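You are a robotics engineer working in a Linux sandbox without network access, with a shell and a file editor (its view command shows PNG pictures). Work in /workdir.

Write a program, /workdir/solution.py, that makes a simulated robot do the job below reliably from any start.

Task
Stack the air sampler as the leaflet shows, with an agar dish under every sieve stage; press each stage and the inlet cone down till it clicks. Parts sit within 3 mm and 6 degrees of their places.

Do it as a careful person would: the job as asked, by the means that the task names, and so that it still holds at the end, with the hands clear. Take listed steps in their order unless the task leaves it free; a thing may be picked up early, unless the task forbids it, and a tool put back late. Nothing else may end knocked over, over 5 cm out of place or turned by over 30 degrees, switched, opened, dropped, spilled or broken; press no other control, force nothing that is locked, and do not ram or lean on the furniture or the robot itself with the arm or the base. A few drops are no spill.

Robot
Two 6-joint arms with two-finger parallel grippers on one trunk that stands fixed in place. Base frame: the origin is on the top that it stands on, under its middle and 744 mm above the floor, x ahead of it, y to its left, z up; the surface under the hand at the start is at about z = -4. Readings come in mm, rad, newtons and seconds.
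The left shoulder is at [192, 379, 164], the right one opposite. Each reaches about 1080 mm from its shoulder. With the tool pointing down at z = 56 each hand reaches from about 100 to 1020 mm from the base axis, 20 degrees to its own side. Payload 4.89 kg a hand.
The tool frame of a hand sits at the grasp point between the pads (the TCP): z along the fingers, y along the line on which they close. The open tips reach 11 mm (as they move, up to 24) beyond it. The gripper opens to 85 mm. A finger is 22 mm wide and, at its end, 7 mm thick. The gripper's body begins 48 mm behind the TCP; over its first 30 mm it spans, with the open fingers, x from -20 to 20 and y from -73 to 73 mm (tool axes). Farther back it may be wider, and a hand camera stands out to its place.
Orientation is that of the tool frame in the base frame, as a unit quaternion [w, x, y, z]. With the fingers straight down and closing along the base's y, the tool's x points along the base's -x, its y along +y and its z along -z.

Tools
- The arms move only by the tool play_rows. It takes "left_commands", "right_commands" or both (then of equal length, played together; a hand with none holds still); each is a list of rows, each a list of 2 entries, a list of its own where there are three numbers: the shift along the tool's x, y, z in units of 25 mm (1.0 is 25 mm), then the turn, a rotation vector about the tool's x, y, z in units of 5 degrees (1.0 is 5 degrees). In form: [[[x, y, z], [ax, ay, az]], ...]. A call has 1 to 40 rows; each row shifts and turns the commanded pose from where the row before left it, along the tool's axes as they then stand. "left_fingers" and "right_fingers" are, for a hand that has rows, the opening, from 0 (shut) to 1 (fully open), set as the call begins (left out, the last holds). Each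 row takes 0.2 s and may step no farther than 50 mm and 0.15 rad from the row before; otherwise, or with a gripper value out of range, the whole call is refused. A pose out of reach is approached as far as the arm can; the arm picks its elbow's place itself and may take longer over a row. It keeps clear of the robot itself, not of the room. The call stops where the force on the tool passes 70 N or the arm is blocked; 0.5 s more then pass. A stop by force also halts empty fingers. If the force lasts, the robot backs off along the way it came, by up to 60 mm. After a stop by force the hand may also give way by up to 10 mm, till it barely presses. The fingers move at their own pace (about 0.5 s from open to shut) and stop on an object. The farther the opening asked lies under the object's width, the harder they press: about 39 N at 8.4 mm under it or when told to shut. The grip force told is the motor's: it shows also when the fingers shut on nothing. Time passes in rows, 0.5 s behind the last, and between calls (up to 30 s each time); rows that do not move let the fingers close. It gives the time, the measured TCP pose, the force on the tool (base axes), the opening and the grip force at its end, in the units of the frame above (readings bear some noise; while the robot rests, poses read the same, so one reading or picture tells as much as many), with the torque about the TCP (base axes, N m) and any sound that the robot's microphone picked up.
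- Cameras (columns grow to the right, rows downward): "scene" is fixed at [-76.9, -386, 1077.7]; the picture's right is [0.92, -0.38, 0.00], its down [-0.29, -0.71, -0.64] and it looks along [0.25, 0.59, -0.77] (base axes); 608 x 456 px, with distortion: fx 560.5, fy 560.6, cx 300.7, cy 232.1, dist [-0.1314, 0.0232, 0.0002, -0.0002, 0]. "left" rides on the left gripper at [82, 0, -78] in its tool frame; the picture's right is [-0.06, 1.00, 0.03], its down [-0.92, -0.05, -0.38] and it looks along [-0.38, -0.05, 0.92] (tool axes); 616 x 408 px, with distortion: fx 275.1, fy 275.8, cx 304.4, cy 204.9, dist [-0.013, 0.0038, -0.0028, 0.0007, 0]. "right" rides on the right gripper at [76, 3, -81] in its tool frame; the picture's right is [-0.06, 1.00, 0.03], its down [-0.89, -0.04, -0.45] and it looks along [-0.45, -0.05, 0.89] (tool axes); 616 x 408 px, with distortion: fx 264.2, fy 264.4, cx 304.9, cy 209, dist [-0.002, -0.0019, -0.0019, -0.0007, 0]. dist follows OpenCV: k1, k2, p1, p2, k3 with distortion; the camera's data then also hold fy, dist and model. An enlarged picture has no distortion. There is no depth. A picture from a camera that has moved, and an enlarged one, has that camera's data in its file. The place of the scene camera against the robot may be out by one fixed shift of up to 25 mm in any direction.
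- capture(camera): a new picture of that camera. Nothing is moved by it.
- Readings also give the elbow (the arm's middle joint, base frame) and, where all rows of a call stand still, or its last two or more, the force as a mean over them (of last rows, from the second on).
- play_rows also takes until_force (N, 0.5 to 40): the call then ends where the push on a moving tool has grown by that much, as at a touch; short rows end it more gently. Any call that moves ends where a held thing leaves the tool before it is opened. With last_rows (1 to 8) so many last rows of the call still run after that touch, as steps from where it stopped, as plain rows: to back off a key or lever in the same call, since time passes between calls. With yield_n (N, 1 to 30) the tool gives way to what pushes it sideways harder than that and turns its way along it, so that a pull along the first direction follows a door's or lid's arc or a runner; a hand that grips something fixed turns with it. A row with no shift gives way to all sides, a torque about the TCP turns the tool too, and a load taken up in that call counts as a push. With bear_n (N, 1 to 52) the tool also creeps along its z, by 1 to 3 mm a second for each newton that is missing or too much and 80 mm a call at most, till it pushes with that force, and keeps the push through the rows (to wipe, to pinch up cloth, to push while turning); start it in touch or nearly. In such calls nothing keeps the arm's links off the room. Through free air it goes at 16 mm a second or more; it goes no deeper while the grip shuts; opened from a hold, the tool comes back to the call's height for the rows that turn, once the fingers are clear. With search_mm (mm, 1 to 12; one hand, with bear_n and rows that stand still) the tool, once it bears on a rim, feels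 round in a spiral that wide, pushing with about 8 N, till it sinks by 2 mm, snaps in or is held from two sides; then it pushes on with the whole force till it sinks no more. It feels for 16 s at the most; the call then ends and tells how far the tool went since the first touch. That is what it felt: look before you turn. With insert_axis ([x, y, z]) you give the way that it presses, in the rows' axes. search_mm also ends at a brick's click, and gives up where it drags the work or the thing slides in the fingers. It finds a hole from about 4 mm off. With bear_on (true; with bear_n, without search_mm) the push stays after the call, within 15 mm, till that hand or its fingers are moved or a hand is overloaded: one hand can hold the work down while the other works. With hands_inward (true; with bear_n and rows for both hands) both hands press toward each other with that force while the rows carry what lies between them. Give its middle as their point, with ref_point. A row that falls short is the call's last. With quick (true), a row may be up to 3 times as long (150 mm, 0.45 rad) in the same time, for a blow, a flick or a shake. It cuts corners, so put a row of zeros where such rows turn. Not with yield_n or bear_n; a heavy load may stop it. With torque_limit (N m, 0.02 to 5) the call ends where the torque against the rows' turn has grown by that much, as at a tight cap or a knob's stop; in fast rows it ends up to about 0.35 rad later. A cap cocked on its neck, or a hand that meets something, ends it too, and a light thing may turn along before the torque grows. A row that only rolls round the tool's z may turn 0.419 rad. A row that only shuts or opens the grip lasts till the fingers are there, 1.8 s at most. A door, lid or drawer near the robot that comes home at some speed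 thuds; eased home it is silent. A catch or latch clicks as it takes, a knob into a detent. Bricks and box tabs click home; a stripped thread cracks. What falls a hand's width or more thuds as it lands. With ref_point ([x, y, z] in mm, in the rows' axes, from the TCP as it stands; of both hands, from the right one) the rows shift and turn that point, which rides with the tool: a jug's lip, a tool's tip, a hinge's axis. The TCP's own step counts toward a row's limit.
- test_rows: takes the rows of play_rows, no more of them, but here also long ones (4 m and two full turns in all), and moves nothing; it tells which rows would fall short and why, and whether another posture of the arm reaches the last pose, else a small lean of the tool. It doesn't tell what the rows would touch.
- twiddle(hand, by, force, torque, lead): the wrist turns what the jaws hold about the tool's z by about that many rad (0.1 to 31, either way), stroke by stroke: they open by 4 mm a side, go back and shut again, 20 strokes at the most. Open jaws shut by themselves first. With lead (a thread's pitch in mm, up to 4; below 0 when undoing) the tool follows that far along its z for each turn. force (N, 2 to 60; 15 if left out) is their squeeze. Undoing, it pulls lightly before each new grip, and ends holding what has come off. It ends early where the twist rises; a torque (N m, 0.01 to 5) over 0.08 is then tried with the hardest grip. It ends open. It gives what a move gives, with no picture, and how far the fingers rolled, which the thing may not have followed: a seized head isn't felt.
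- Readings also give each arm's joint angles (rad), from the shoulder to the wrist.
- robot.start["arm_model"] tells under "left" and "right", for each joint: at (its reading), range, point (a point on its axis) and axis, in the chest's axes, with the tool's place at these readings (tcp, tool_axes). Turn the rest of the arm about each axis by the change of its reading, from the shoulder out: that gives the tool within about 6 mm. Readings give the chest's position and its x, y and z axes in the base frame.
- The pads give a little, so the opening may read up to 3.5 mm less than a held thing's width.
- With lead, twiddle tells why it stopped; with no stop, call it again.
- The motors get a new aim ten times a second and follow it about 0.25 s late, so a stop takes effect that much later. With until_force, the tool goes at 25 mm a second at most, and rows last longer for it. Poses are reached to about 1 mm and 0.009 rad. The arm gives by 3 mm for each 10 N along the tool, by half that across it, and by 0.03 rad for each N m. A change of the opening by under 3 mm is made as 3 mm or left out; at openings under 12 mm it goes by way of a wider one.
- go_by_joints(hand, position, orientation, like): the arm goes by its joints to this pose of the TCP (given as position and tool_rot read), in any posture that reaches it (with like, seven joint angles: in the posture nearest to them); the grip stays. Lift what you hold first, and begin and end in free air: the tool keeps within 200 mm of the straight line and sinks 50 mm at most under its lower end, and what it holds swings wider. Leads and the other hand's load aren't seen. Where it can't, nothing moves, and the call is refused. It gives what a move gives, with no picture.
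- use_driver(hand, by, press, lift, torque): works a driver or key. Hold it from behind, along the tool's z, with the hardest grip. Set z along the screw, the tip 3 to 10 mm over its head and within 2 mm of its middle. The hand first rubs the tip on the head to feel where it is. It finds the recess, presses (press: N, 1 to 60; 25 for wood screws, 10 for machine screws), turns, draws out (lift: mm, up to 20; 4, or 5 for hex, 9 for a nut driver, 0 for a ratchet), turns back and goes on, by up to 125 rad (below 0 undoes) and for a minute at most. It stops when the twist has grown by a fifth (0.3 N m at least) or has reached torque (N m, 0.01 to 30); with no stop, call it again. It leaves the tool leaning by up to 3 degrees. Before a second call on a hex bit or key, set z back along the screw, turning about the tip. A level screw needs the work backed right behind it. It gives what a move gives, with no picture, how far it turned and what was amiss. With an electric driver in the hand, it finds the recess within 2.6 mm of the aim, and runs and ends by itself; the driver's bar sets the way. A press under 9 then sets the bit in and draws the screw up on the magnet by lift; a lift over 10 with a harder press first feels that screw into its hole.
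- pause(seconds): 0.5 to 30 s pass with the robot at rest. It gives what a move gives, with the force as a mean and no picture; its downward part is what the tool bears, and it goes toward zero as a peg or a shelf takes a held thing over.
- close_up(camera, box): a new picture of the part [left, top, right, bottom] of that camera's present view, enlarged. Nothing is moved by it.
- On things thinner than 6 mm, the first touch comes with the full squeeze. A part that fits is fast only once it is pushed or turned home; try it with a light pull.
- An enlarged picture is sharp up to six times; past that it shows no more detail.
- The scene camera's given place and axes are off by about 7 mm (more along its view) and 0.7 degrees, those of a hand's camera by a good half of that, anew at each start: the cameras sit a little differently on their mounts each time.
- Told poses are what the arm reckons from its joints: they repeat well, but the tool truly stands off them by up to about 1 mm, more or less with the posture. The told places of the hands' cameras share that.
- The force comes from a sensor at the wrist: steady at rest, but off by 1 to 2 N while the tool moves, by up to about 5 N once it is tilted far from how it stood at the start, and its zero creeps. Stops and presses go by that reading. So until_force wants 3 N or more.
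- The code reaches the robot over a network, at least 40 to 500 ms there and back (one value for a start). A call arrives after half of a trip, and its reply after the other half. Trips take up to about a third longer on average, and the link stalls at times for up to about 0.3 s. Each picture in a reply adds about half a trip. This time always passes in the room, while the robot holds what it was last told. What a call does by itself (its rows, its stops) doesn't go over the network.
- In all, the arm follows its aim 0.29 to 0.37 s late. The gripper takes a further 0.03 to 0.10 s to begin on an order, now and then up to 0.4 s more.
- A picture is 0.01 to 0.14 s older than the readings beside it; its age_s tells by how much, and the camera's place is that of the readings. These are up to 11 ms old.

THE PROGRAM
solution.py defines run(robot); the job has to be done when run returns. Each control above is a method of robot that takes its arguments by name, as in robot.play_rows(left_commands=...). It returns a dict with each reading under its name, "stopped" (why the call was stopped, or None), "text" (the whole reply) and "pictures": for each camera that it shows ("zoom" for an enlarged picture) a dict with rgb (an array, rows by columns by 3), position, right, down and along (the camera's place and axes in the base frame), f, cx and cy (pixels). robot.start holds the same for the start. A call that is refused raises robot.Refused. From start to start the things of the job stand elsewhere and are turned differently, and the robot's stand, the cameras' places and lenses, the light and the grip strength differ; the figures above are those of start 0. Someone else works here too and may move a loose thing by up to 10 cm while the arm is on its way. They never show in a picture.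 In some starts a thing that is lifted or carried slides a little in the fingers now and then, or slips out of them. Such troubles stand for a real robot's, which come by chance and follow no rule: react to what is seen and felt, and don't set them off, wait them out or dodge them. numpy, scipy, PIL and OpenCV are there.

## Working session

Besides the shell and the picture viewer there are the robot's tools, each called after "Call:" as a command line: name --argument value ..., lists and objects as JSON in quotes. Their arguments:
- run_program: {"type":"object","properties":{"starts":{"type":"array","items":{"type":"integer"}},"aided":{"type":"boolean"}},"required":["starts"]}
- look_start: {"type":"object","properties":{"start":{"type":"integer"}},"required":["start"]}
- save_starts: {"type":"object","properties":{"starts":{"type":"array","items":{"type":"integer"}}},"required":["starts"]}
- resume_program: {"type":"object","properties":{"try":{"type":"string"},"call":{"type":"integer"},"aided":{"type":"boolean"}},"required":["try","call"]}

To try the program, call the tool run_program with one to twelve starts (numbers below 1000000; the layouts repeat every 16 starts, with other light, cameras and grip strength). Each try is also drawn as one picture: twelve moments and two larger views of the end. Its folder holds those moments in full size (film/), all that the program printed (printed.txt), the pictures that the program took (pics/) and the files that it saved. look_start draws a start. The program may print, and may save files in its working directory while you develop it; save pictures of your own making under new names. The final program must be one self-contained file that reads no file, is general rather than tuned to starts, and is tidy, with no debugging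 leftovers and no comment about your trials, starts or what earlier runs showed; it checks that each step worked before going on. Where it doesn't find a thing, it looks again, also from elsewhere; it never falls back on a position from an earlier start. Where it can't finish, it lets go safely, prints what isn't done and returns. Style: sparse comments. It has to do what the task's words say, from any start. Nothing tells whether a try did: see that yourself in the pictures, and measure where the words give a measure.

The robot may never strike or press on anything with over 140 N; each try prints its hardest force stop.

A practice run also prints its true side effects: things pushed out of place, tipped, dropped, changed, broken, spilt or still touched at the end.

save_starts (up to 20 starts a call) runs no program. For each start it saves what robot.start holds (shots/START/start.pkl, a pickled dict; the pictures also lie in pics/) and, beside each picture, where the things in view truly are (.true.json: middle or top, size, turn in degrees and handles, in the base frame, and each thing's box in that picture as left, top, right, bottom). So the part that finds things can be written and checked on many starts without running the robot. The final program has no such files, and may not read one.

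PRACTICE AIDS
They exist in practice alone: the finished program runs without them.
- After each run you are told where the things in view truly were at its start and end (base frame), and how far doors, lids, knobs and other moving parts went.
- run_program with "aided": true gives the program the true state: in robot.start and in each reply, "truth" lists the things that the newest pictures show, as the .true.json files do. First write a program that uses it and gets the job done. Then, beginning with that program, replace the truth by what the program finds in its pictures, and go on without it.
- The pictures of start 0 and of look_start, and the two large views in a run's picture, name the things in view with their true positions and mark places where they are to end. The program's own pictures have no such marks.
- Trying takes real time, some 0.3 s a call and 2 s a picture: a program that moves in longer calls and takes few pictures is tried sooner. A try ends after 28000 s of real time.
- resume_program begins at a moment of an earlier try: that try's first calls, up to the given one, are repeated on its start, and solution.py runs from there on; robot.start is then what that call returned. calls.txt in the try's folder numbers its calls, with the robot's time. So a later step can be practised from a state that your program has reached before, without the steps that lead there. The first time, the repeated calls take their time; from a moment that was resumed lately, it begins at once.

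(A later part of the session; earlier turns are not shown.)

Call:
run_program --starts '[10,5]' --aided true

```text
start 10: the program ran to its end; ended at 1 s after 5 calls; force stops 0; side effects: none; picture: runs/003_start10/film.png
truly, at the start (base frame, mm): small agar dish middle [213.0, 96.0, 10.0], turned -110.0 degrees; small agar dish middle [194.0, 0.0, 10.0], turned 157.0 degrees; small agar dish middle [282.0, 118.0, 10.0], turned 2.0 degrees; small agar dish middle [295.0, -4.0, 10.0], turned -20.0 degrees; small agar dish middle [383.0, 114.0, 10.0], turned 61.0 degrees; small agar dish middle [352.0, -11.0, 10.0], turned -110.0 degrees; purple sieve stage middle [299.0, 674.0, 16.0], turned 137.0 degrees; blue sieve stage middle [401.0, 652.0, 16.0], turned -5.0 degrees; green sieve stage middle [645.0, 720.0, 12.0], turned -44.0 degrees; yellow sieve stage middle [310.0, 772.0, 16.0], turned 135.0 degrees; orange sieve stage middle [516.0, 704.0, 16.0], turned -72.0 degrees; red sieve stage middle [402.0, 747.0, 16.0], turned 36.0 degrees; inlet cone middle [409.0, 51.0, 31.0], turned 29.0 degrees; sieve tray middle [391.0, 705.0, 7.0], turned -100.0 degrees; agar tray middle [313.0, 63.0, 7.0], turned -90.0 degrees; teal t-shirt middle [630.0, 985.0, 49.0], its own corners (two of the hem, then the upper outer ends) [[468.0, 959.0, 47.0], [479.0, 1050.0, 48.0], [587.0, 1091.0, 49.0], [563.0, 891.0, 48.0]], the middle of its top edge [448.0, 1006.0, 41.0], 28% lying open
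truly, at the end (base frame, mm): small agar dish middle [213.0, 96.0, 10.0], turned -110.0 degrees; small agar dish middle [194.0, 0.0, 10.0], turned 157.0 degrees; small agar dish middle [282.0, 118.0, 10.0], turned 2.0 degrees; small agar dish middle [295.0, -4.0, 10.0], turned -20.0 degrees; small agar dish middle [383.0, 114.0, 10.0], turned 61.0 degrees; small agar dish middle [352.0, -11.0, 10.0], turned -110.0 degrees; purple sieve stage middle [299.0, 674.0, 16.0], turned 137.0 degrees; blue sieve stage middle [401.0, 652.0, 16.0], turned -5.0 degrees; green sieve stage middle [645.0, 720.0, 12.0], turned -44.0 degrees; yellow sieve stage middle [310.0, 772.0, 16.0], turned 135.0 degrees; orange sieve stage middle [516.0, 704.0, 16.0], turned -72.0 degrees; red sieve stage middle [402.0, 747.0, 16.0], turned 36.0 degrees; inlet cone middle [409.0, 51.0, 31.0], turned 29.0 degrees; sieve tray middle [391.0, 705.0, 7.0], turned -100.0 degrees; agar tray middle [313.0, 63.0, 7.0], turned -90.0 degrees; teal t-shirt middle [630.0, 985.0, 49.0], its own corners (two of the hem, then the upper outer ends) [[468.0, 959.0, 47.0], [479.0, 1050.0, 48.0], [587.0, 1091.0, 49.0], [563.0, 891.0, 48.0]], the middle of its top edge [448.0, 1006.0, 41.0], 28% lying open
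[('small agar dish', [213.0, 96.0, 10.0]), ('small agar dish', [194.0, 0.0, 10.0]), ('small agar dish', [282.0, 118.0, 10.0]), ('small agar dish', [295.0, -4.0, 10.0]), ('small agar dish', [383.0, 114.0, 10.0]), ('small agar dish', [352.0, -11.0, 10.0]), ('purple sieve stage', [299.0, 674.0, 16.0]), ('blue sieve stage', [401.0, 652.0, 16.0]), ('green sieve stage', [645.0, 720.0, 12.0]), ('yellow sieve stage', [310.0, 772.0, 16.0]), ('orange sieve stage', [516.0, 704.0, 16.0]), ('red sieve stage', [402.0, 747.0, 16.0]), ('inlet cone', [409.0, 51.0, 31.0]), ('sieve tray', [391.0, 705.0, 7.0]), ('agar tray', [313.0, 63.0, 7.0]), ('teal t-shirt', [630.0, 985.0, 49.0])]
2.83 times; it has an f, cx and cy of its own {'position': array([  91.8,  419.7, 1096.7]), 'right': array([-0.1513, -0.9885,  0.    ]), 'down': array([-0.9701,  0.1485, -0.1921]), 'along': array([ 0.1899, -0.0291, -0.9814]), 'f': 1334.7, 'cx': 433.6, 'cy': 691.4, 'age_s': 0.124, 'rgb': (454, 608, 3)}
5.64 times; it has an f, cx and cy of its own {'position': array([  91.8,  419.7, 1096.7]), 'right': array([-0.1513, -0.9885,  0.    ]), 'down': array([-0.9701,  0.1485, -0.1921]), 'along': array([ 0.1899, -0.0291, -0.9814]), 'f': 2655.6, 'cx': 832.2, 'cy': 1253.7, 'age_s': 0.12, 'rgb': (454, 608, 3)}
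5.44 times; it has an f, cx and cy of its own {'position': array([  91.8,  419.7, 1096.7]), 'right': array([-0.1513, -0.9885,  0.    ]), 'down': array([-0.9701,  0.1485, -0.1921]), 'along': array([ 0.1899, -0.0291, -0.9814]), 'f': 2563.7, 'cx': 273.5, 'cy': 1214.9, 'age_s': 0.126, 'rgb': (454, 608, 3)}
5.67 times; it has an f, cx and cy of its own {'position': array([  91.8,  419.7, 1096.7]), 'right': array([-0.1513, -0.9885,  0.    ]), 'down': array([-0.9701,  0.1485, -0.1921]), 'along': array([ 0.1899, -0.0291, -0.9814]), 'f': 2670.5, 'cx': 832.5, 'cy': 997.3, 'age_s': 0.132, 'rgb': (454, 608, 3)}
5.47 times; it has an f, cx and cy of its own {'position': array([  91.8,  419.7, 1096.7]), 'right': array([-0.1513, -0.9885,  0.    ]), 'down': array([-0.9701,  0.1485, -0.1921]), 'along': array([ 0.1899, -0.0291, -0.9814]), 'f': 2577.5, 'cx': 273.6, 'cy': 967.7, 'age_s': 0.129, 'rgb': (454, 608, 3)}

start 5: the program ran to its end; ended at 3 s after 9 calls; force stops 0; side effects: none; picture: runs/003_start5/film.png
truly, at the start (base frame, mm): small agar dish middle [211.0, 143.0, 8.0], turned 161.0 degrees; small agar dish middle [249.0, 40.0, 8.0], turned -53.0 degrees; small agar dish middle [331.0, 147.0, 8.0], turned 98.0 degrees; small agar dish middle [332.0, 55.0, 8.0], turned -102.0 degrees; small agar dish middle [393.0, 140.0, 8.0], turned 23.0 degrees; small agar dish middle [414.0, 67.0, 8.0], turned -56.0 degrees; purple sieve stage middle [198.0, 775.0, 14.0], turned -123.0 degrees; blue sieve stage middle [289.0, 677.0, 14.0], turned 128.0 degrees; green sieve stage middle [219.0, 700.0, 14.0], turned 174.0 degrees; yellow sieve stage middle [281.0, 790.0, 14.0], turned 139.0 degrees; orange sieve stage middle [545.0, 717.0, 10.0],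 turned 131.0 degrees; red sieve stage middle [422.0, 702.0, 14.0], turned -50.0 degrees; inlet cone middle [472.0, 98.0, 30.0], turned 67.0 degrees; agar tray middle [348.0, 102.0, 5.0], turned -85.0 degrees; air sampler pump middle [355.0, 443.0, 29.0], turned -98.0 degrees; sampler leaflet middle [616.0, 434.0, 132.0], turned -88.0 degrees
truly, at the end (base frame, mm): small agar dish middle [211.0, 143.0, 8.0], turned 161.0 degrees; small agar dish middle [249.0, 40.0, 8.0], turned -53.0 degrees; small agar dish middle [331.0, 147.0, 8.0], turned 98.0 degrees; small agar dish middle [332.0, 55.0, 8.0], turned -102.0 degrees; small agar dish middle [393.0, 140.0, 8.0], turned 23.0 degrees; small agar dish middle [414.0, 67.0, 8.0], turned -56.0 degrees; purple sieve stage middle [198.0, 775.0, 14.0], turned -123.0 degrees; blue sieve stage middle [289.0, 677.0, 14.0], turned 128.0 degrees; green sieve stage middle [219.0, 700.0, 14.0], turned 174.0 degrees; yellow sieve stage middle [281.0, 790.0, 14.0], turned 139.0 degrees; orange sieve stage middle [545.0, 717.0, 10.0], turned 131.0 degrees; red sieve stage middle [422.0, 702.0, 14.0], turned -50.0 degrees; inlet cone middle [472.0, 98.0, 30.0], turned 67.0 degrees; agar tray middle [348.0, 102.0, 5.0], turned -85.0 degrees; blue plug middle [564.0, -59.0, 5.0], turned -175.0 degrees; air sampler pump middle [355.0, 443.0, 29.0], turned -98.0 degrees
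'size': [40.0, 40.0, 13.0], 'yaw': 98.0, 'tilt': 0, 'foot_top_z': [2.0, 14.0]}, {'name': 'small agar dish', 'centre': [332.0, 55.0, 8.0], 'size': [40.0, 40.0, 13.0], 'yaw': -102.0, 'tilt': 0, 'foot_top_z': [2.0, 14.0]}, {'name': 'small agar dish', 'centre': [393.0, 140.0, 8.0], 'size': [40.0, 40.0, 13.0], 'yaw': 23.0, 'tilt': 0, 'foot_top_z': [2.0, 14.0]}, {'name': 'small agar dish', 'centre': [414.0, 67.0, 8.0], 'size': [40.0, 40.0, 13.0], 'yaw': -56.0, 'tilt': 0, 'foot_top_z': [2.0, 14.0]}, {'name': 'purple sieve stage', 'centre': [198.0, 775.0, 14.0], 'size': [59.0, 59.0, 25.0], 'yaw': -123.0, 'tilt': 0, 'foot_top_z': [2.0, 27.0]}, {'name': 'blue sieve stage', 'centre': [289.0, 677.0, 14.0], 'size': [59.0, 59.0, 25.0], 'yaw': 128.0, 'tilt': 0, 'foot_top_z': [2.0, 27.0]}, {'name': 'green sieve stage', 'centre': [219.0, 700.0, 14.0], 'size': [59.0, 59.0, 25.0], 'yaw': 174.0, 'tilt': 0, 'foot_top_z': [2.0, 27.0]}, {'name': 'yellow sieve stage', 'centre': [281.0, 790.0, 14.0], 'size': [59.0, 59.0, 25.0], 'yaw': 139.0, 'tilt': 0, 'foot_top_z': [2.0, 27.0]}, {'name': 'orange sieve stage', 'centre': [545.0, 717.0, 10.0], 'size': [59.0, 59.0, 25.0], 'yaw': 131.0, 'tilt': 0, 'foot_top_z': [-2.0, 23.0]}, {'name': 'red sieve stage', 'centre': [422.0, 702.0, 14.0], 'size': [59.0, 59.0, 25.0], 'yaw': -50.0, 'tilt': 0, 'foot_top_z': [2.0, 27.0]}, {'name': 'inlet cone', 'centre': [472.0, 98.0, 30.0], 'size': [59.0, 59.0, 56.0], 'yaw': 67.0, 'tilt': 0, 'foot_top_z': [2.0, 58.0]}, {'name': 'agar tray', 'centre': [348.0, 102.0, 5.0], 'size': [240.0, 334.0, 14.0], 'yaw': -85.0, 'tilt': 0, 'foot_top_z': [-2.0, 12.0]}, {'name': 'blue plug', 'centre': [564.0, -59.0, 5.0], 'size': [16.0, 16.0, 73.0], 'yaw': -175.0, 'tilt': 90, 'foot_top_z': [-4.0, 14.0]}, {'name': 'air sampler pump', 'centre':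 [355.0, 443.0, 29.0], 'size': [152.0, 132.0, 63.0], 'yaw': -98.0, 'tilt': 0, 'foot_top_z': [-2.0, 61.0]}], 'pictures': {}}
taken dict_keys(['stopped', 'text', 'taken', 'truth', 'pictures']) dict_keys(['left'])
['Refused', '__class__', '__copy__', '__deepcopy__', '__delattr__', '__dict__', '__dir__', '__doc__', '__eq__', '__firstlineno__', '__format__', '__ge__', '__getattr__', '__getattribute__', '__getstate__', '__gt__', '__hash__', '__init__', '__init_subclass__', '__le__', '__lt__', '__module__', '__ne__', '__new__', '__reduce__', '__reduce_ex__', '__repr__', '__setattr__', '__sizeof__', '__static_attributes__', '__str__', '__subclasshook__', '__weakref__', '_answer', '_n', 'start']
```

```bash
cd /workdir; ls -R runs/003*; cut -c1-700 runs/003_start5/printed.txt; cat runs/003_start5/calls.txt
cat > tile.py <<'E'
import sys,cv2,numpy as np
def tile(ims,n,out=None,scale=1):
    ims=[cv2.imread(i) if isinstance(i,str) else i for i in ims]
    ims=[cv2.cvtColor(i,cv2.COLOR_GRAY2BGR) if i.ndim==2 else i for i in ims]
    h=max(i.shape[0] for i in ims);w=max(i.shape[1] for i in ims)
    R=(len(ims)+n-1)//n
    o=np.zeros((R*h,n*w,3),np.uint8)
    for k,i in enumerate(ims): o[k//n*h:k//n*h+i.shape[0],k%n*w:k%n*w+i.shape[1]]=i
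    if scale!=1:o=cv2.resize(o,None,fx=scale,fy=scale,interpolation=cv2.INTER_AREA if scale<1 else cv2.INTER_CUBIC)
    if out: cv2.imwrite(out,o)
    return o
if __name__=='__main__':
    tile(sys.argv[4:],int(sys.argv[2]),sys.argv[1],float(sys.argv[3]))
E
python3 tile.py v/a.png 2 1 $(ls runs/003_start10/pics/*zoom*.png | tail -4); python3 tile.py v/b.png 3 1 runs/003_start5/pics/*zoom*.png
```

```text
runs/003_start10:
calls.txt
film
film.png
pics
printed.txt
solution.py

runs/003_start10/film:
00_0s.png
01_0s.png
02_0s.png
03_0s.png
04_0s.png
05_0s.png
06_1s.png
07_1s.png
08_1s.png
09_1s.png
10_1s.png
11_1s.png

runs/003_start10/pics:
000_left.json
000_left.png
000_right.json
000_right.png
000_scene.json
000_scene.png
001_zoom.json
001_zoom.png
002_zoom.json
002_zoom.png
003_zoom.json
003_zoom.png
004_zoom.json
004_zoom.png
005_zoom.json
005_zoom.png

runs/003_start5:
calls.txt
film
film.png
pics
printed.txt
solution.py

runs/003_start5/film:
00_0s.png
01_0s.png
02_0s.png
03_0s.png
04_0s.png
05_0s.png
06_3s.png
07_3s.png
08_3s.png
09_3s.png
10_3s.png
11_3s.png

runs/003_start5/pics:
000_left.json
000_left.png
000_right.json
000_right.png
000_scene.json
000_scene.png
001_zoom.json
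001_zoom.png
002_zoom.json
002_zoom.png
003_zoom.json
003_zoom.png
004_zoom.json
004_zoom.png
005_zoom.json
005_zoom.png
006_zoom.json
006_zoom.png
009_left.json
009_left.png
[('small agar dish', [211.0, 143.0, 8.0]), ('small agar dish', [249.0, 40.0, 8.0]), ('small agar dish', [331.0, 147.0, 8.0]), ('small agar dish', [332.0, 55.0, 8.0]), ('small agar dish', [393.0, 140.0, 8.0]), ('small agar dish', [414.0, 67.0, 8.0]), ('purple sieve stage', [198.0, 775.0, 14.0]), ('blue sieve stage', [289.0, 677.0, 14.0]), ('green sieve stage', [219.0, 700.0, 14.0]), ('yellow sieve stage', [281.0, 790.0, 14.0]), ('orange sieve stage', [545.0, 717.0, 10.0]), ('red sieve stage', [422.0, 702.0, 14.0]), ('inlet cone', [472.0, 98.0, 30.0]), ('agar tray', [348.0, 102.0, 5.0]), ('air sampler pump', [355.0, 443.0, 29.0]), ('sampler leaflet', [616.0, 434.0, 132.0])]
5.51 times; it has an f, cx and cy of its own {'position': array([  22.3, 1178.7,  622.8]), 'right': array([-0.931, -0.365,  0.   ]), 'down': array([-0.2097,  0.5349, -0.8185]), 'along': array([ 0.2988, -0.762 , -0.5746]), 'f': 2622.5, 'cx': 398.9, 'cy': 127.3, 'age_s': 0.039, 'rgb': (454, 608, 3)}
3.41 times; it has an f, cx and cy of its own {'position': array([  22.3, 1178.7,  622.8]), 'right': array([-0.931, -0.365,  0.   ]), 'down': array([-0.2097,  0.5349, -0.8185]), 'along': array([ 0.2988, -0.762 , -0.5746]), 'f': 1620.5, 'cx': 433.0, 'cy': -231.9, 'age_s': 0.046, 'rgb': (454, 608, 3)}
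6.71 times; it has an f, cx and cy of its own {'position': array([  22.3, 1178.7,  622.8]), 'right': array([-0.931, -0.365,  0.   ]), 'down': array([-0.2097,  0.5349, -0.8185]), 'along': array([ 0.2988, -0.762 , -0.5746]), 'f': 3195.1, 'cx': 216.9, 'cy': 610.8, 'age_s': 0.04, 'rgb': (454, 608, 3)}
5.26 times; it has an f, cx and cy of its own {'position': array([323.4, 462.4, 404.9]), 'right': array([0.0465, 0.9973, 0.0564]), 'down': array([ 0.8858, -0.0672,  0.4592]), 'along': array([ 0.4618,  0.0286, -0.8865]), 'f': 1396.3, 'cx': 464.7, 'cy': 778.6, 'age_s': 0.02, 'rgb': (411, 616, 3)}
5.91 times; it has an f, cx and cy of its own {'position': array([323.4, 462.4, 404.9]), 'right': array([0.0465, 0.9973, 0.0564]), 'down': array([ 0.8858, -0.0672,  0.4591]), 'along': array([ 0.4617,  0.0286, -0.8866]), 'f': 1570.7, 'cx': -586.8, 'cy': 642.5, 'age_s': 0.017, 'rgb': (411, 616, 3)}
3.45 times; it has an f, cx and cy of its own {'position': array([391.9,  78.2, 342.5]), 'right': array([-0.0727,  0.9969, -0.0286]), 'down': array([0.8794, 0.0776, 0.4697]), 'along': array([ 0.4705,  0.0089, -0.8824]), 'f': 791.3, 'cx': 235.6, 'cy': 508.4, 'age_s': 0.035, 'rgb': (411, 616, 3)}
time: 2.4
left_position: [403.6, 460.2, 347.5]
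left_tool_rot: [0.001, 0.001, 1.0, 0.001]
left_wrist_force: [0.1, -0.5, 0.4]
left_ft_torque: [0.07, 0.0, 0.01]
left_gripper_width: 85.2
left_grasp_force: 0.0
left_joint angles: [-0.513, -0.417, 0.0, 1.894, 1.48, 1.573, -0.515]
left_elbow: [-86.0, 328.8, 553.0]
right_position: [467.2, 84.8, 266.0]
right_tool_rot: [0.0, 0.0, 1.0, 0.0]
right_wrist_force: [-0.1, 0.2, 0.0]
right_ft_torque: [-0.03, -0.02, 0.0]
right_gripper_width: 85.2
right_grasp_force: 0.1
right_joint angles: [0.684, 0.351, 0.0, 1.36, 1.712, 1.571, 0.684]
right_elbow: [169.0, -321.7, 562.9]
left joints allow a turn about the tool's z of: [2.443, -3.491]
chest position: [0.1, -0.1, 164.0]
chest axes: [[1.0, 0.0, 0.0], [0.0, 1.0, 0.0], [0.0, 0.0, 1.0]] dict_keys(['stopped', 'text', 'time', 'left_position', 'left_tool_rot', 'left_wrist_force', 'left_ft_torque', 'left_gripper_width', 'left_grasp_force', 'left_joint angles', 'left_elbow', 'right_position', 'right_tool_rot', 'right_wrist_force', 'right_ft_torque', 'right_gripper_width', 'right_grasp_force', 'right_joint angles', 'right_elbow', "left joints allow a turn about the tool's z of", 'chest position', 'chest axes', 'truth', 'pictures']) dict_keys([])
{'stopped': None, 'text': 'left hand would fall short: row 2 (row 2: joint 3 at its end (1 is at the shoulder); short by 825.0 mm and 0.0 rad; no clear posture reaches the last pose from here)', 'left hand would fall short': 'row 2 (row 2: joint 3 at its end (1 is at the shoulder); short by 825.0 mm and 0.0 rad; no clear posture reaches the last pose from here)', 'truth': [{'name': 'small agar dish', 'centre': [211.0, 143.0, 8.0], 'size': [40.0, 40.0, 13.0], 'yaw': 161.0, 'tilt': 0, 'foot_top_z': [2.0, 14.0]}, {'name': 'small agar dish', 'centre': [249.0, 40.0, 8.0], 'size': [40.0, 40.0, 13.0], 'yaw': -53.0,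 'tilt': 0, 'foot_top_z': [2.0, 14.0]}, {'name': 'small agar dish', 'centre': [331.0,
taken dict_keys(['stopped', 'text', 'taken', 'truth', 'pictures']) dict_keys(['left'])
['Refused', '__class__', '__copy__', '__deepcopy__', '__delattr__', '__dict__', '__dir__', '__doc__', '__eq__', '__firstlineno__', '__format__', '__ge__', '__getattr__', '__getattribute__', '__getstate__', '__gt__', '__hash__', '__init__', '__init_subclass__', '__le__', '__lt__', '__module__', '__ne__', '__new__', '__reduce__', '__reduce_ex__', '__repr__', '__setattr__', '__sizeof__', '__static_attributes__', '__str__', '__subclasshook__', '__weakref__', '_answer', '_n', 'start']
1 0.1 s close_up
2 0.3 s close_up
3 0.6 s close_up
4 0.8 s close_up
5 1.1 s close_up
6 1.3 s close_up
7 2.4 s play_rows
8 2.5 s test_rows
9 2.7 s capture
```

View /workdir/v/a.png

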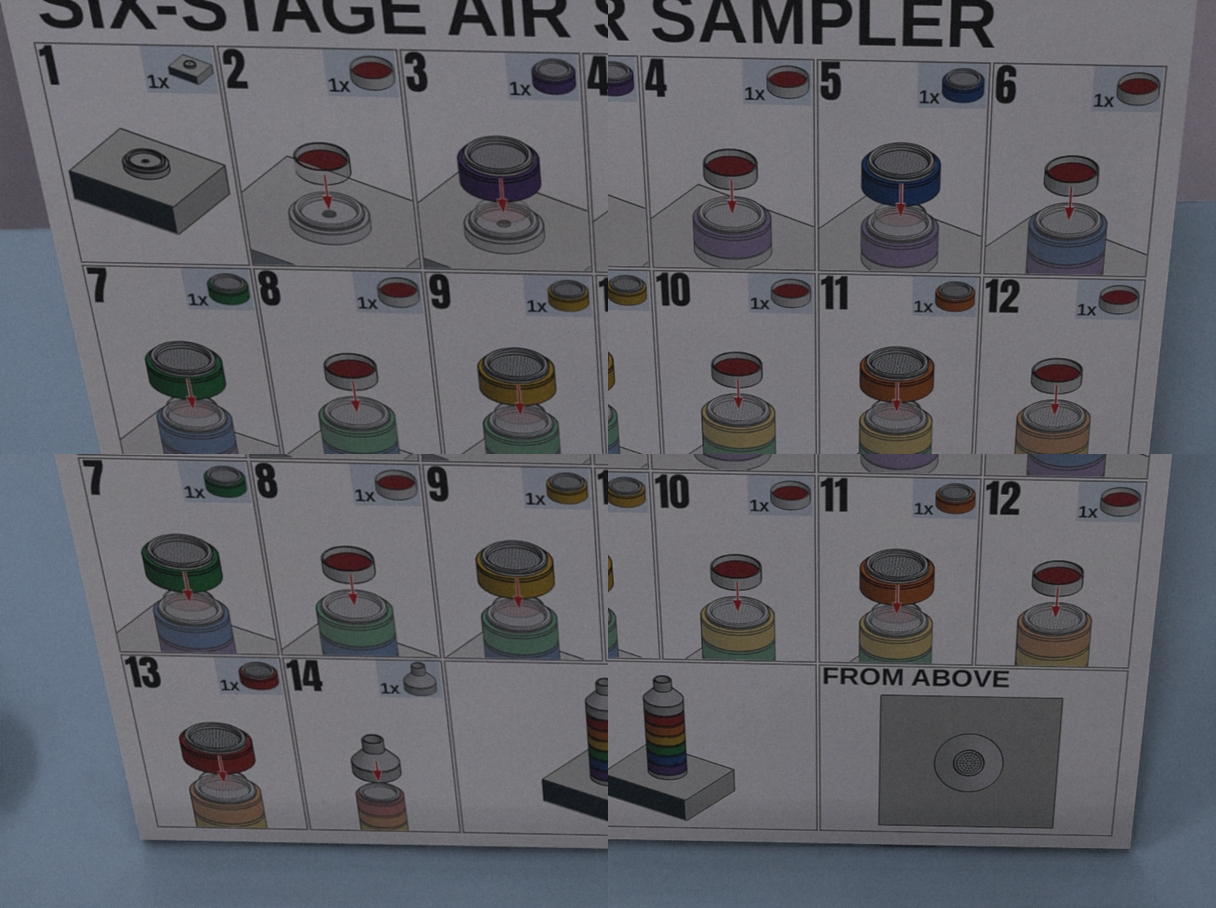

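View /workdir/v/b.png

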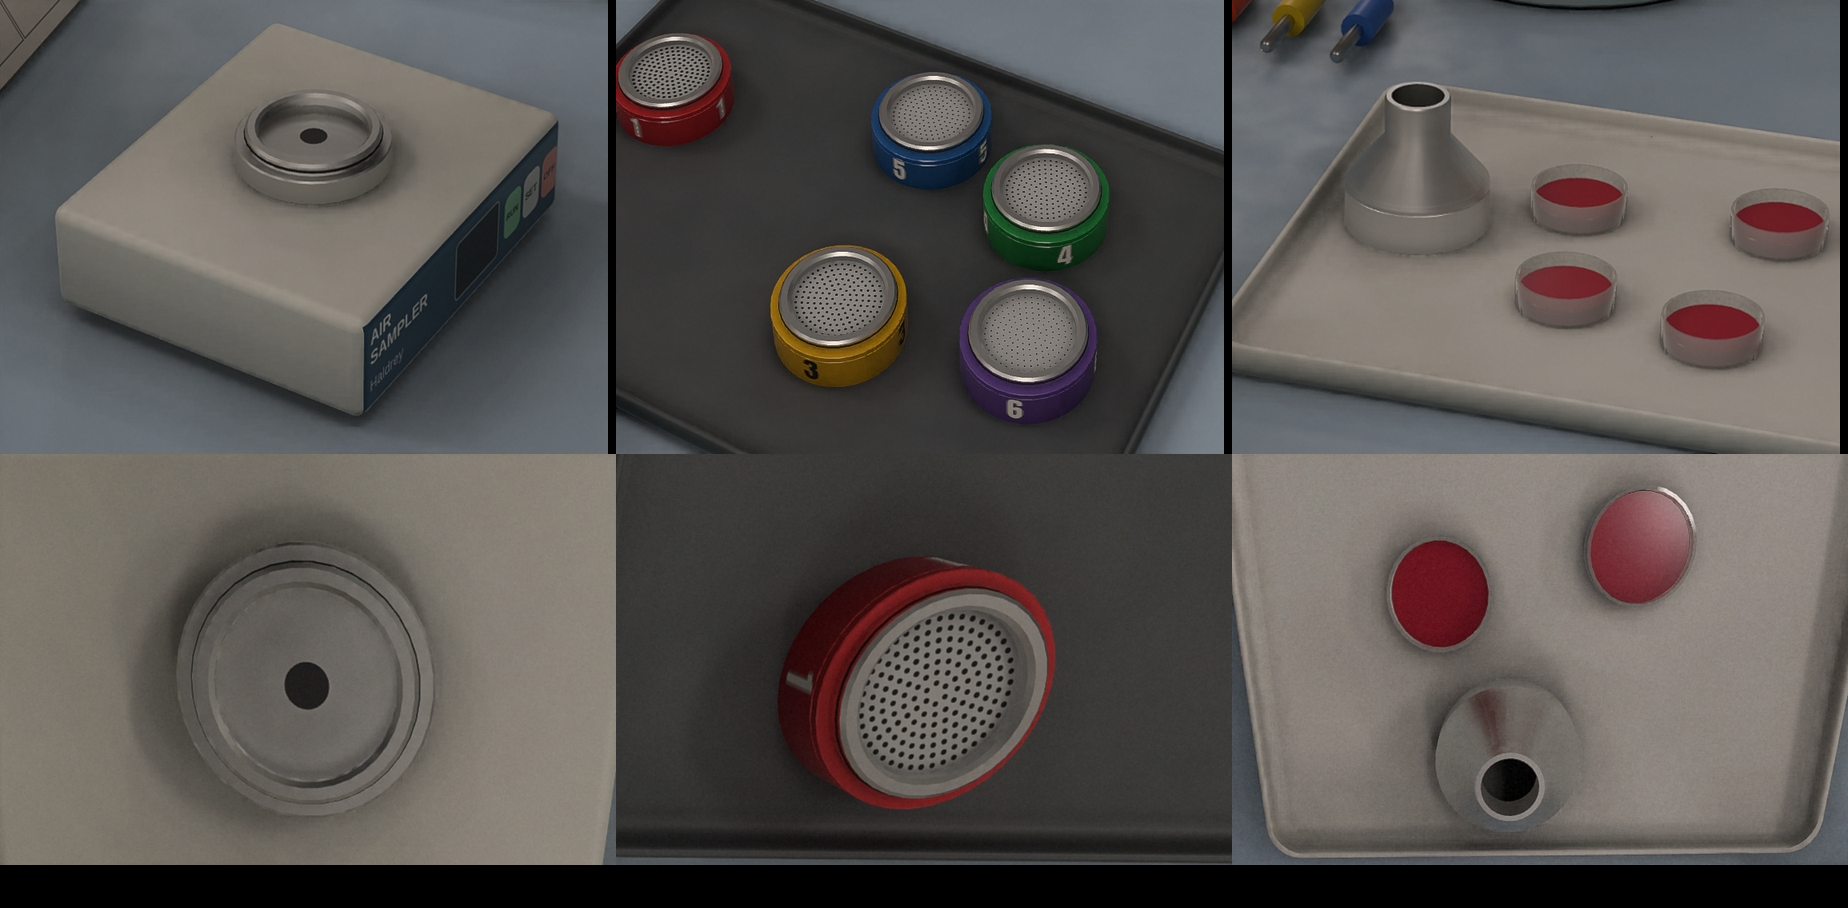

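Call:
save_starts --starts '[16,17,18,19,20,21,22,23,24,25,26,27,28,29,30,31,44,47,60,63]'

```text
shots/16: start.pkl, pics/000_scene.true.json, pics/000_right.true.json, pics/000_left.true.json
shots/17: start.pkl, pics/000_scene.true.json, pics/000_right.true.json, pics/000_left.true.json
shots/18: start.pkl, pics/000_scene.true.json, pics/000_right.true.json, pics/000_left.true.json
shots/19: start.pkl, pics/000_scene.true.json, pics/000_right.true.json, pics/000_left.true.json
shots/20: start.pkl, pics/000_scene.true.json, pics/000_right.true.json, pics/000_left.true.json
shots/21: start.pkl, pics/000_scene.true.json, pics/000_right.true.json, pics/000_left.true.json
shots/22: start.pkl, pics/000_scene.true.json, pics/000_right.true.json, pics/000_left.true.json
shots/23: start.pkl, pics/000_scene.true.json, pics/000_right.true.json, pics/000_left.true.json
shots/24: start.pkl, pics/000_scene.true.json, pics/000_right.true.json, pics/000_left.true.json
shots/25: start.pkl, pics/000_scene.true.json, pics/000_right.true.json, pics/000_left.true.json
shots/26: start.pkl, pics/000_scene.true.json, pics/000_right.true.json, pics/000_left.true.json
shots/27: start.pkl, pics/000_scene.true.json, pics/000_right.true.json, pics/000_left.true.json
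shots/28: start.pkl, pics/000_scene.true.json, pics/000_right.true.json, pics/000_left.true.json
shots/29: start.pkl, pics/000_scene.true.json, pics/000_right.true.json, pics/000_left.true.json
shots/30: start.pkl, pics/000_scene.true.json, pics/000_right.true.json, pics/000_left.true.json
shots/31: start.pkl, pics/000_scene.true.json, pics/000_right.true.json, pics/000_left.true.json
shots/44: start.pkl, pics/000_scene.true.json, pics/000_right.true.json, pics/000_left.true.json
shots/47: start.pkl, pics/000_scene.true.json, pics/000_right.true.json, pics/000_left.true.json
shots/60: start.pkl, pics/000_scene.true.json, pics/000_right.true.json, pics/000_left.true.json
shots/63: start.pkl, pics/000_scene.true.json, pics/000_right.true.json, pics/000_left.true.json
```

```bash
cd /workdir; cat > truth.py <<'E'
import pickle,json,numpy as np
def load(s):
    d=pickle.load(open(f'/workdir/shots/{s}/start.pkl','rb'))
    T={}
    for c in ['scene','left','right']:
        for t in json.load(open(f'/workdir/shots/{s}/pics/000_{c}.true.json'))['things']:
            T[(t['name'],tuple(t.get('centre',[])))]=t
    return d,list(T.values())
E
python3 -c "
from truth import *
import cv2
from tile import tile
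for s in [0,16,3,19,9,25,12,28,44,60,15,31,47,63]:
    d,T=load(s)
    print('==',s,'L',d['left_position'],'R',d['right_position'],[t['size'][0] for t in T if 'cone' in t['name']], d['pictures']['scene']['position'])
    print('   ','; '.join(f\"{t['name'][:3]} {[int(x) for x in t['centre']]}\" for t in T if 'shirt' not in t['name'] and 'plug' not in t['name']))
ims=[]
for s in list(range(16,32))+[44,47,60,63]:
    d,T=load(s)
    im=np.array(d['pictures']['scene']['rgb'])[:,:,::-1].copy()
    cv2.putText(im,str(s),(10,30),0,1,(0,255,255),2)
    ims.append(im)
tile(ims,4,'v/a.png',0.8)
"
```

```text
== 0 L [349.4, 902.3, 278.0] R [388.4, 7.8, 360.1] [56.0] [ -76.9 -386.  1077.7]
    sma [231, 171, 6]; sma [234, 66, 6]; sma [305, 161, 6]; sma [285, 86, 6]; sma [361, 152, 6]; sma [352, 82, 6]; pur [189, 688, 12]; blu [391, 681, 12]; gre [294, 787, 12]; yel [299, 654, 12]; ora [502, 780, 7]; red [195, 756, 12]; inl [439, 110, 26]; sie [287, 731, 3]
== 16 L [389.8, 508.9, 303.8] R [387.4, 28.2, 349.6] [56.0] [-213.8 1217.4  323.2]
    sma [231, 171, 6]; sma [305, 161, 6]; sma [285, 86, 6]; sma [361, 152, 6]; sma [352, 82, 6]; pur [189, 688, 12]; blu [391, 681, 12]; gre [294, 787, 12]; yel [299, 654, 12]; ora [502, 780, 7]; red [195, 756, 12]; inl [439, 110, 26]; air [325, 450, 26]; sam [588, 483, 123]; aga [321, 121, 3]
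== 3 L [350.0, 899.1, 313.7] R [384.1, 56.3, 307.6] [59.0] [  61.  -121.8  904.1]
    sma [145, 177, 3]; sma [154, 65, 3]; sma [232, 173, 3]; sma [244, 106, 3]; sma [315, 197, 3]; sma [335, 79, 3]; pur [234, 716, 9]; blu [233, 832, 9]; gre [124, 801, 9]; yel [92, 692, 9]; ora [341, 714, 9]; red [328, 875, 9]; inl [388, 177, 25]; aga [271, 149, 0]
== 19 L [350.3, 895.2, 263.2] R [560.8, 4.1, 303.0] [59.0] [ -46.3 -186.4  931.3]
    sma [145, 177, 3]; sma [154, 65, 3]; sma [232, 173, 3]; sma [244, 106, 3]; sma [315, 197, 3]; sma [335, 79, 3]; pur [235, 716, 9]; blu [233, 832, 9]; gre [124, 801, 9]; yel [92, 692, 9]; ora [341, 714, 9]; red [328, 875, 9]; inl [388, 177, 25]
== 9 L [556.2, 73.5, 316.3] R [594.8, -542.6, 299.1] [58.0] [  49.7  107.5 1130. ]
    sma [201, -307, 1]; sma [258, -291, 1]; sma [279, -427, 1]; sma [357, -292, 1]; sma [359, -414, 1]; pur [331, 297, 7]; blu [315, 200, 7]; gre [397, 199, 7]; yel [203, 196, 7]; ora [215, 326, 7]; red [438, 280, 7]; inl [420, -365, 22]; sam [611, -17, 122]; ben [511, -660, 72]
== 25 L [560.3, 29.6, 330.0] R [527.2, -573.6, 287.7] [58.0] [-27.4 761.9 492.3]
    sma [258, -291, 1]; sma [279, -427, 1]; sma [357, -292, 1]; sma [359, -414, 1]; pur [331, 297, 7]; blu [315, 200, 7]; gre [397, 199, 7]; yel [203, 196, 7]; ora [215, 326, 7]; red [438, 280, 7]; inl [420, -365, 22]; ben [511, -660, 72]; sam [611, -17, 122]
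== 12 L [387.8, -20.9, 342.8] R [348.3, -850.2, 299.1] [54.0] [1455.9 -851.5  996.1]
    sma [427, -216, 2]; sma [346, -157, 2]; sma [361, -252, 2]; sma [292, -212, 2]; sma [298, -328, 2]; sma [245, -272, 2]; pur [857, -624, 8]; blu [695, -651, 8]; gre [787, -713, 8]; yel [651, -731, 8]; ora [727, -799, 8]; red [778, -566, 8]; inl [245, -348, 22]; sam [286, -630, 115]; aga [312, -256, 0]
== 28 L [383.9, -60.1, 344.5] R [346.0, -842.8, 252.6] [54.0] [1523.6 -884.   893.1]
    sma [427, -216, 2]; sma [346, -157, 2]; sma [361, -252, 2]; sma [292, -212, 2]; sma [298, -328, 2]; sma [245, -272, 2]; pur [857, -624, 8]; blu [695, -651, 8]; gre [787, -713, 8]; yel [651, -731, 8]; ora [727, -799, 8]; red [778, -566, 8]; inl [245, -348, 22]; sam [286, -630, 115]; aga [312, -256, 0]
== 44 L [468.7, -75.4, 265.9] R [478.4, -545.0, 335.0] [54.0] [ 861.9 -443.5 1040.1]
    sma [427, -216, 2]; sma [346, -157, 2]; sma [361, -252, 2]; sma [292, -212, 2]; sma [298, -328, 2]; sma [245, -272, 2]; pur [857, -624, 8]; blu [695, -651, 8]; gre [787, -713, 8]; yel [651, -731, 8]; ora [727, -799, 8]; red [778, -566, 8]; inl [245, -348, 22]; air [511, -497, 22]; sam [286, -630, 115]; aga [312, -256, 0]
== 60 L [465.6, -91.9, 264.6] R [479.8, -546.3, 277.0] [54.0] [ 638.7 -125.8 1028.6]
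    sma [427, -216, 2]; sma [346, -157, 2]; sma [361, -252, 2]; sma [292, -212, 2]; sma [298, -328, 2]; sma [245, -272, 2]; pur [857, -624, 8]; blu [695, -651, 8]; gre [787, -713, 8]; yel [651, -731, 8]; ora [727, -799, 8]; red [778, -566, 8]; inl [245, -348, 22]; air [511, -497, 22]; sam [286, -630, 115]; aga [312, -256, 0]
== 15 L [474.4, -5.9, 288.5] R [144.9, -786.3, 262.6] [57.0] [-86.2 -22.8 813.8]
    sma [204, -421, 8]; sma [199, -517, 8]; sma [269, -403, 8]; sma [320, -508, 8]; sma [380, -392, 8]; sma [404, -495, 8]; pur [219, 271, 14]; blu [193, 178, 14]; gre [321, 217, 14]; yel [420, 175, 14]; ora [315, 134, 14]; red [439, 109, 14]; inl [442, -437, 29]; sam [625, -87, 129]; air [352, -129, 29]; sie [320, 193, 4]
== 31 L [470.0, -66.7, 271.0] R [133.2, -780.7, 297.4] [57.0] [-80.7 -18.9 817.4]
    sma [204, -421, 8]; sma [199, -518, 8]; sma [268, -403, 8]; sma [320, -508, 8]; sma [379, -392, 8]; sma [404, -495, 8]; pur [219, 271, 14]; blu [193, 178, 14]; gre [321, 217, 14]; yel [420, 175, 14]; ora [315, 134, 14]; red [439, 108, 14]; inl [442, -437, 29]; sam [625, -87, 129]; air [352, -129, 29]; sie [320, 193, 4]
== 47 L [386.1, -44.3, 354.0] R [149.3, -789.3, 283.1] [57.0] [-80.9 -13.9 816.3]
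    sma [204, -421, 8]; sma [199, -517, 8]; sma [269, -403, 8]; sma [320, -508, 8]; sma [380, -392, 8]; sma [404, -495, 8]; pur [219, 271, 14]; blu [193, 178, 14]; gre [321, 217, 14]; yel [420, 175, 14]; ora [315, 134, 14]; red [439, 109, 14]; inl [442, -437, 29]; air [352, -129, 29]; sam [625, -87, 129]; sie [320, 193, 4]
== 63 L [557.7, -60.4, 318.3] R [175.9, -812.2, 358.0] [57.0] [-84.5 -20.5 814.6]
    sma [204, -421, 8]; sma [199, -517, 8]; sma [269, -403, 8]; sma [320, -508, 8]; sma [380, -392, 8]; sma [404, -495, 8]; pur [219, 271, 14]; blu [193, 178, 14]; gre [321, 217, 14]; yel [420, 175, 14]; ora [315, 134, 14]; red [439, 109, 14]; inl [442, -437, 29]; sam [625, -87, 129]; air [352, -129, 29]
```

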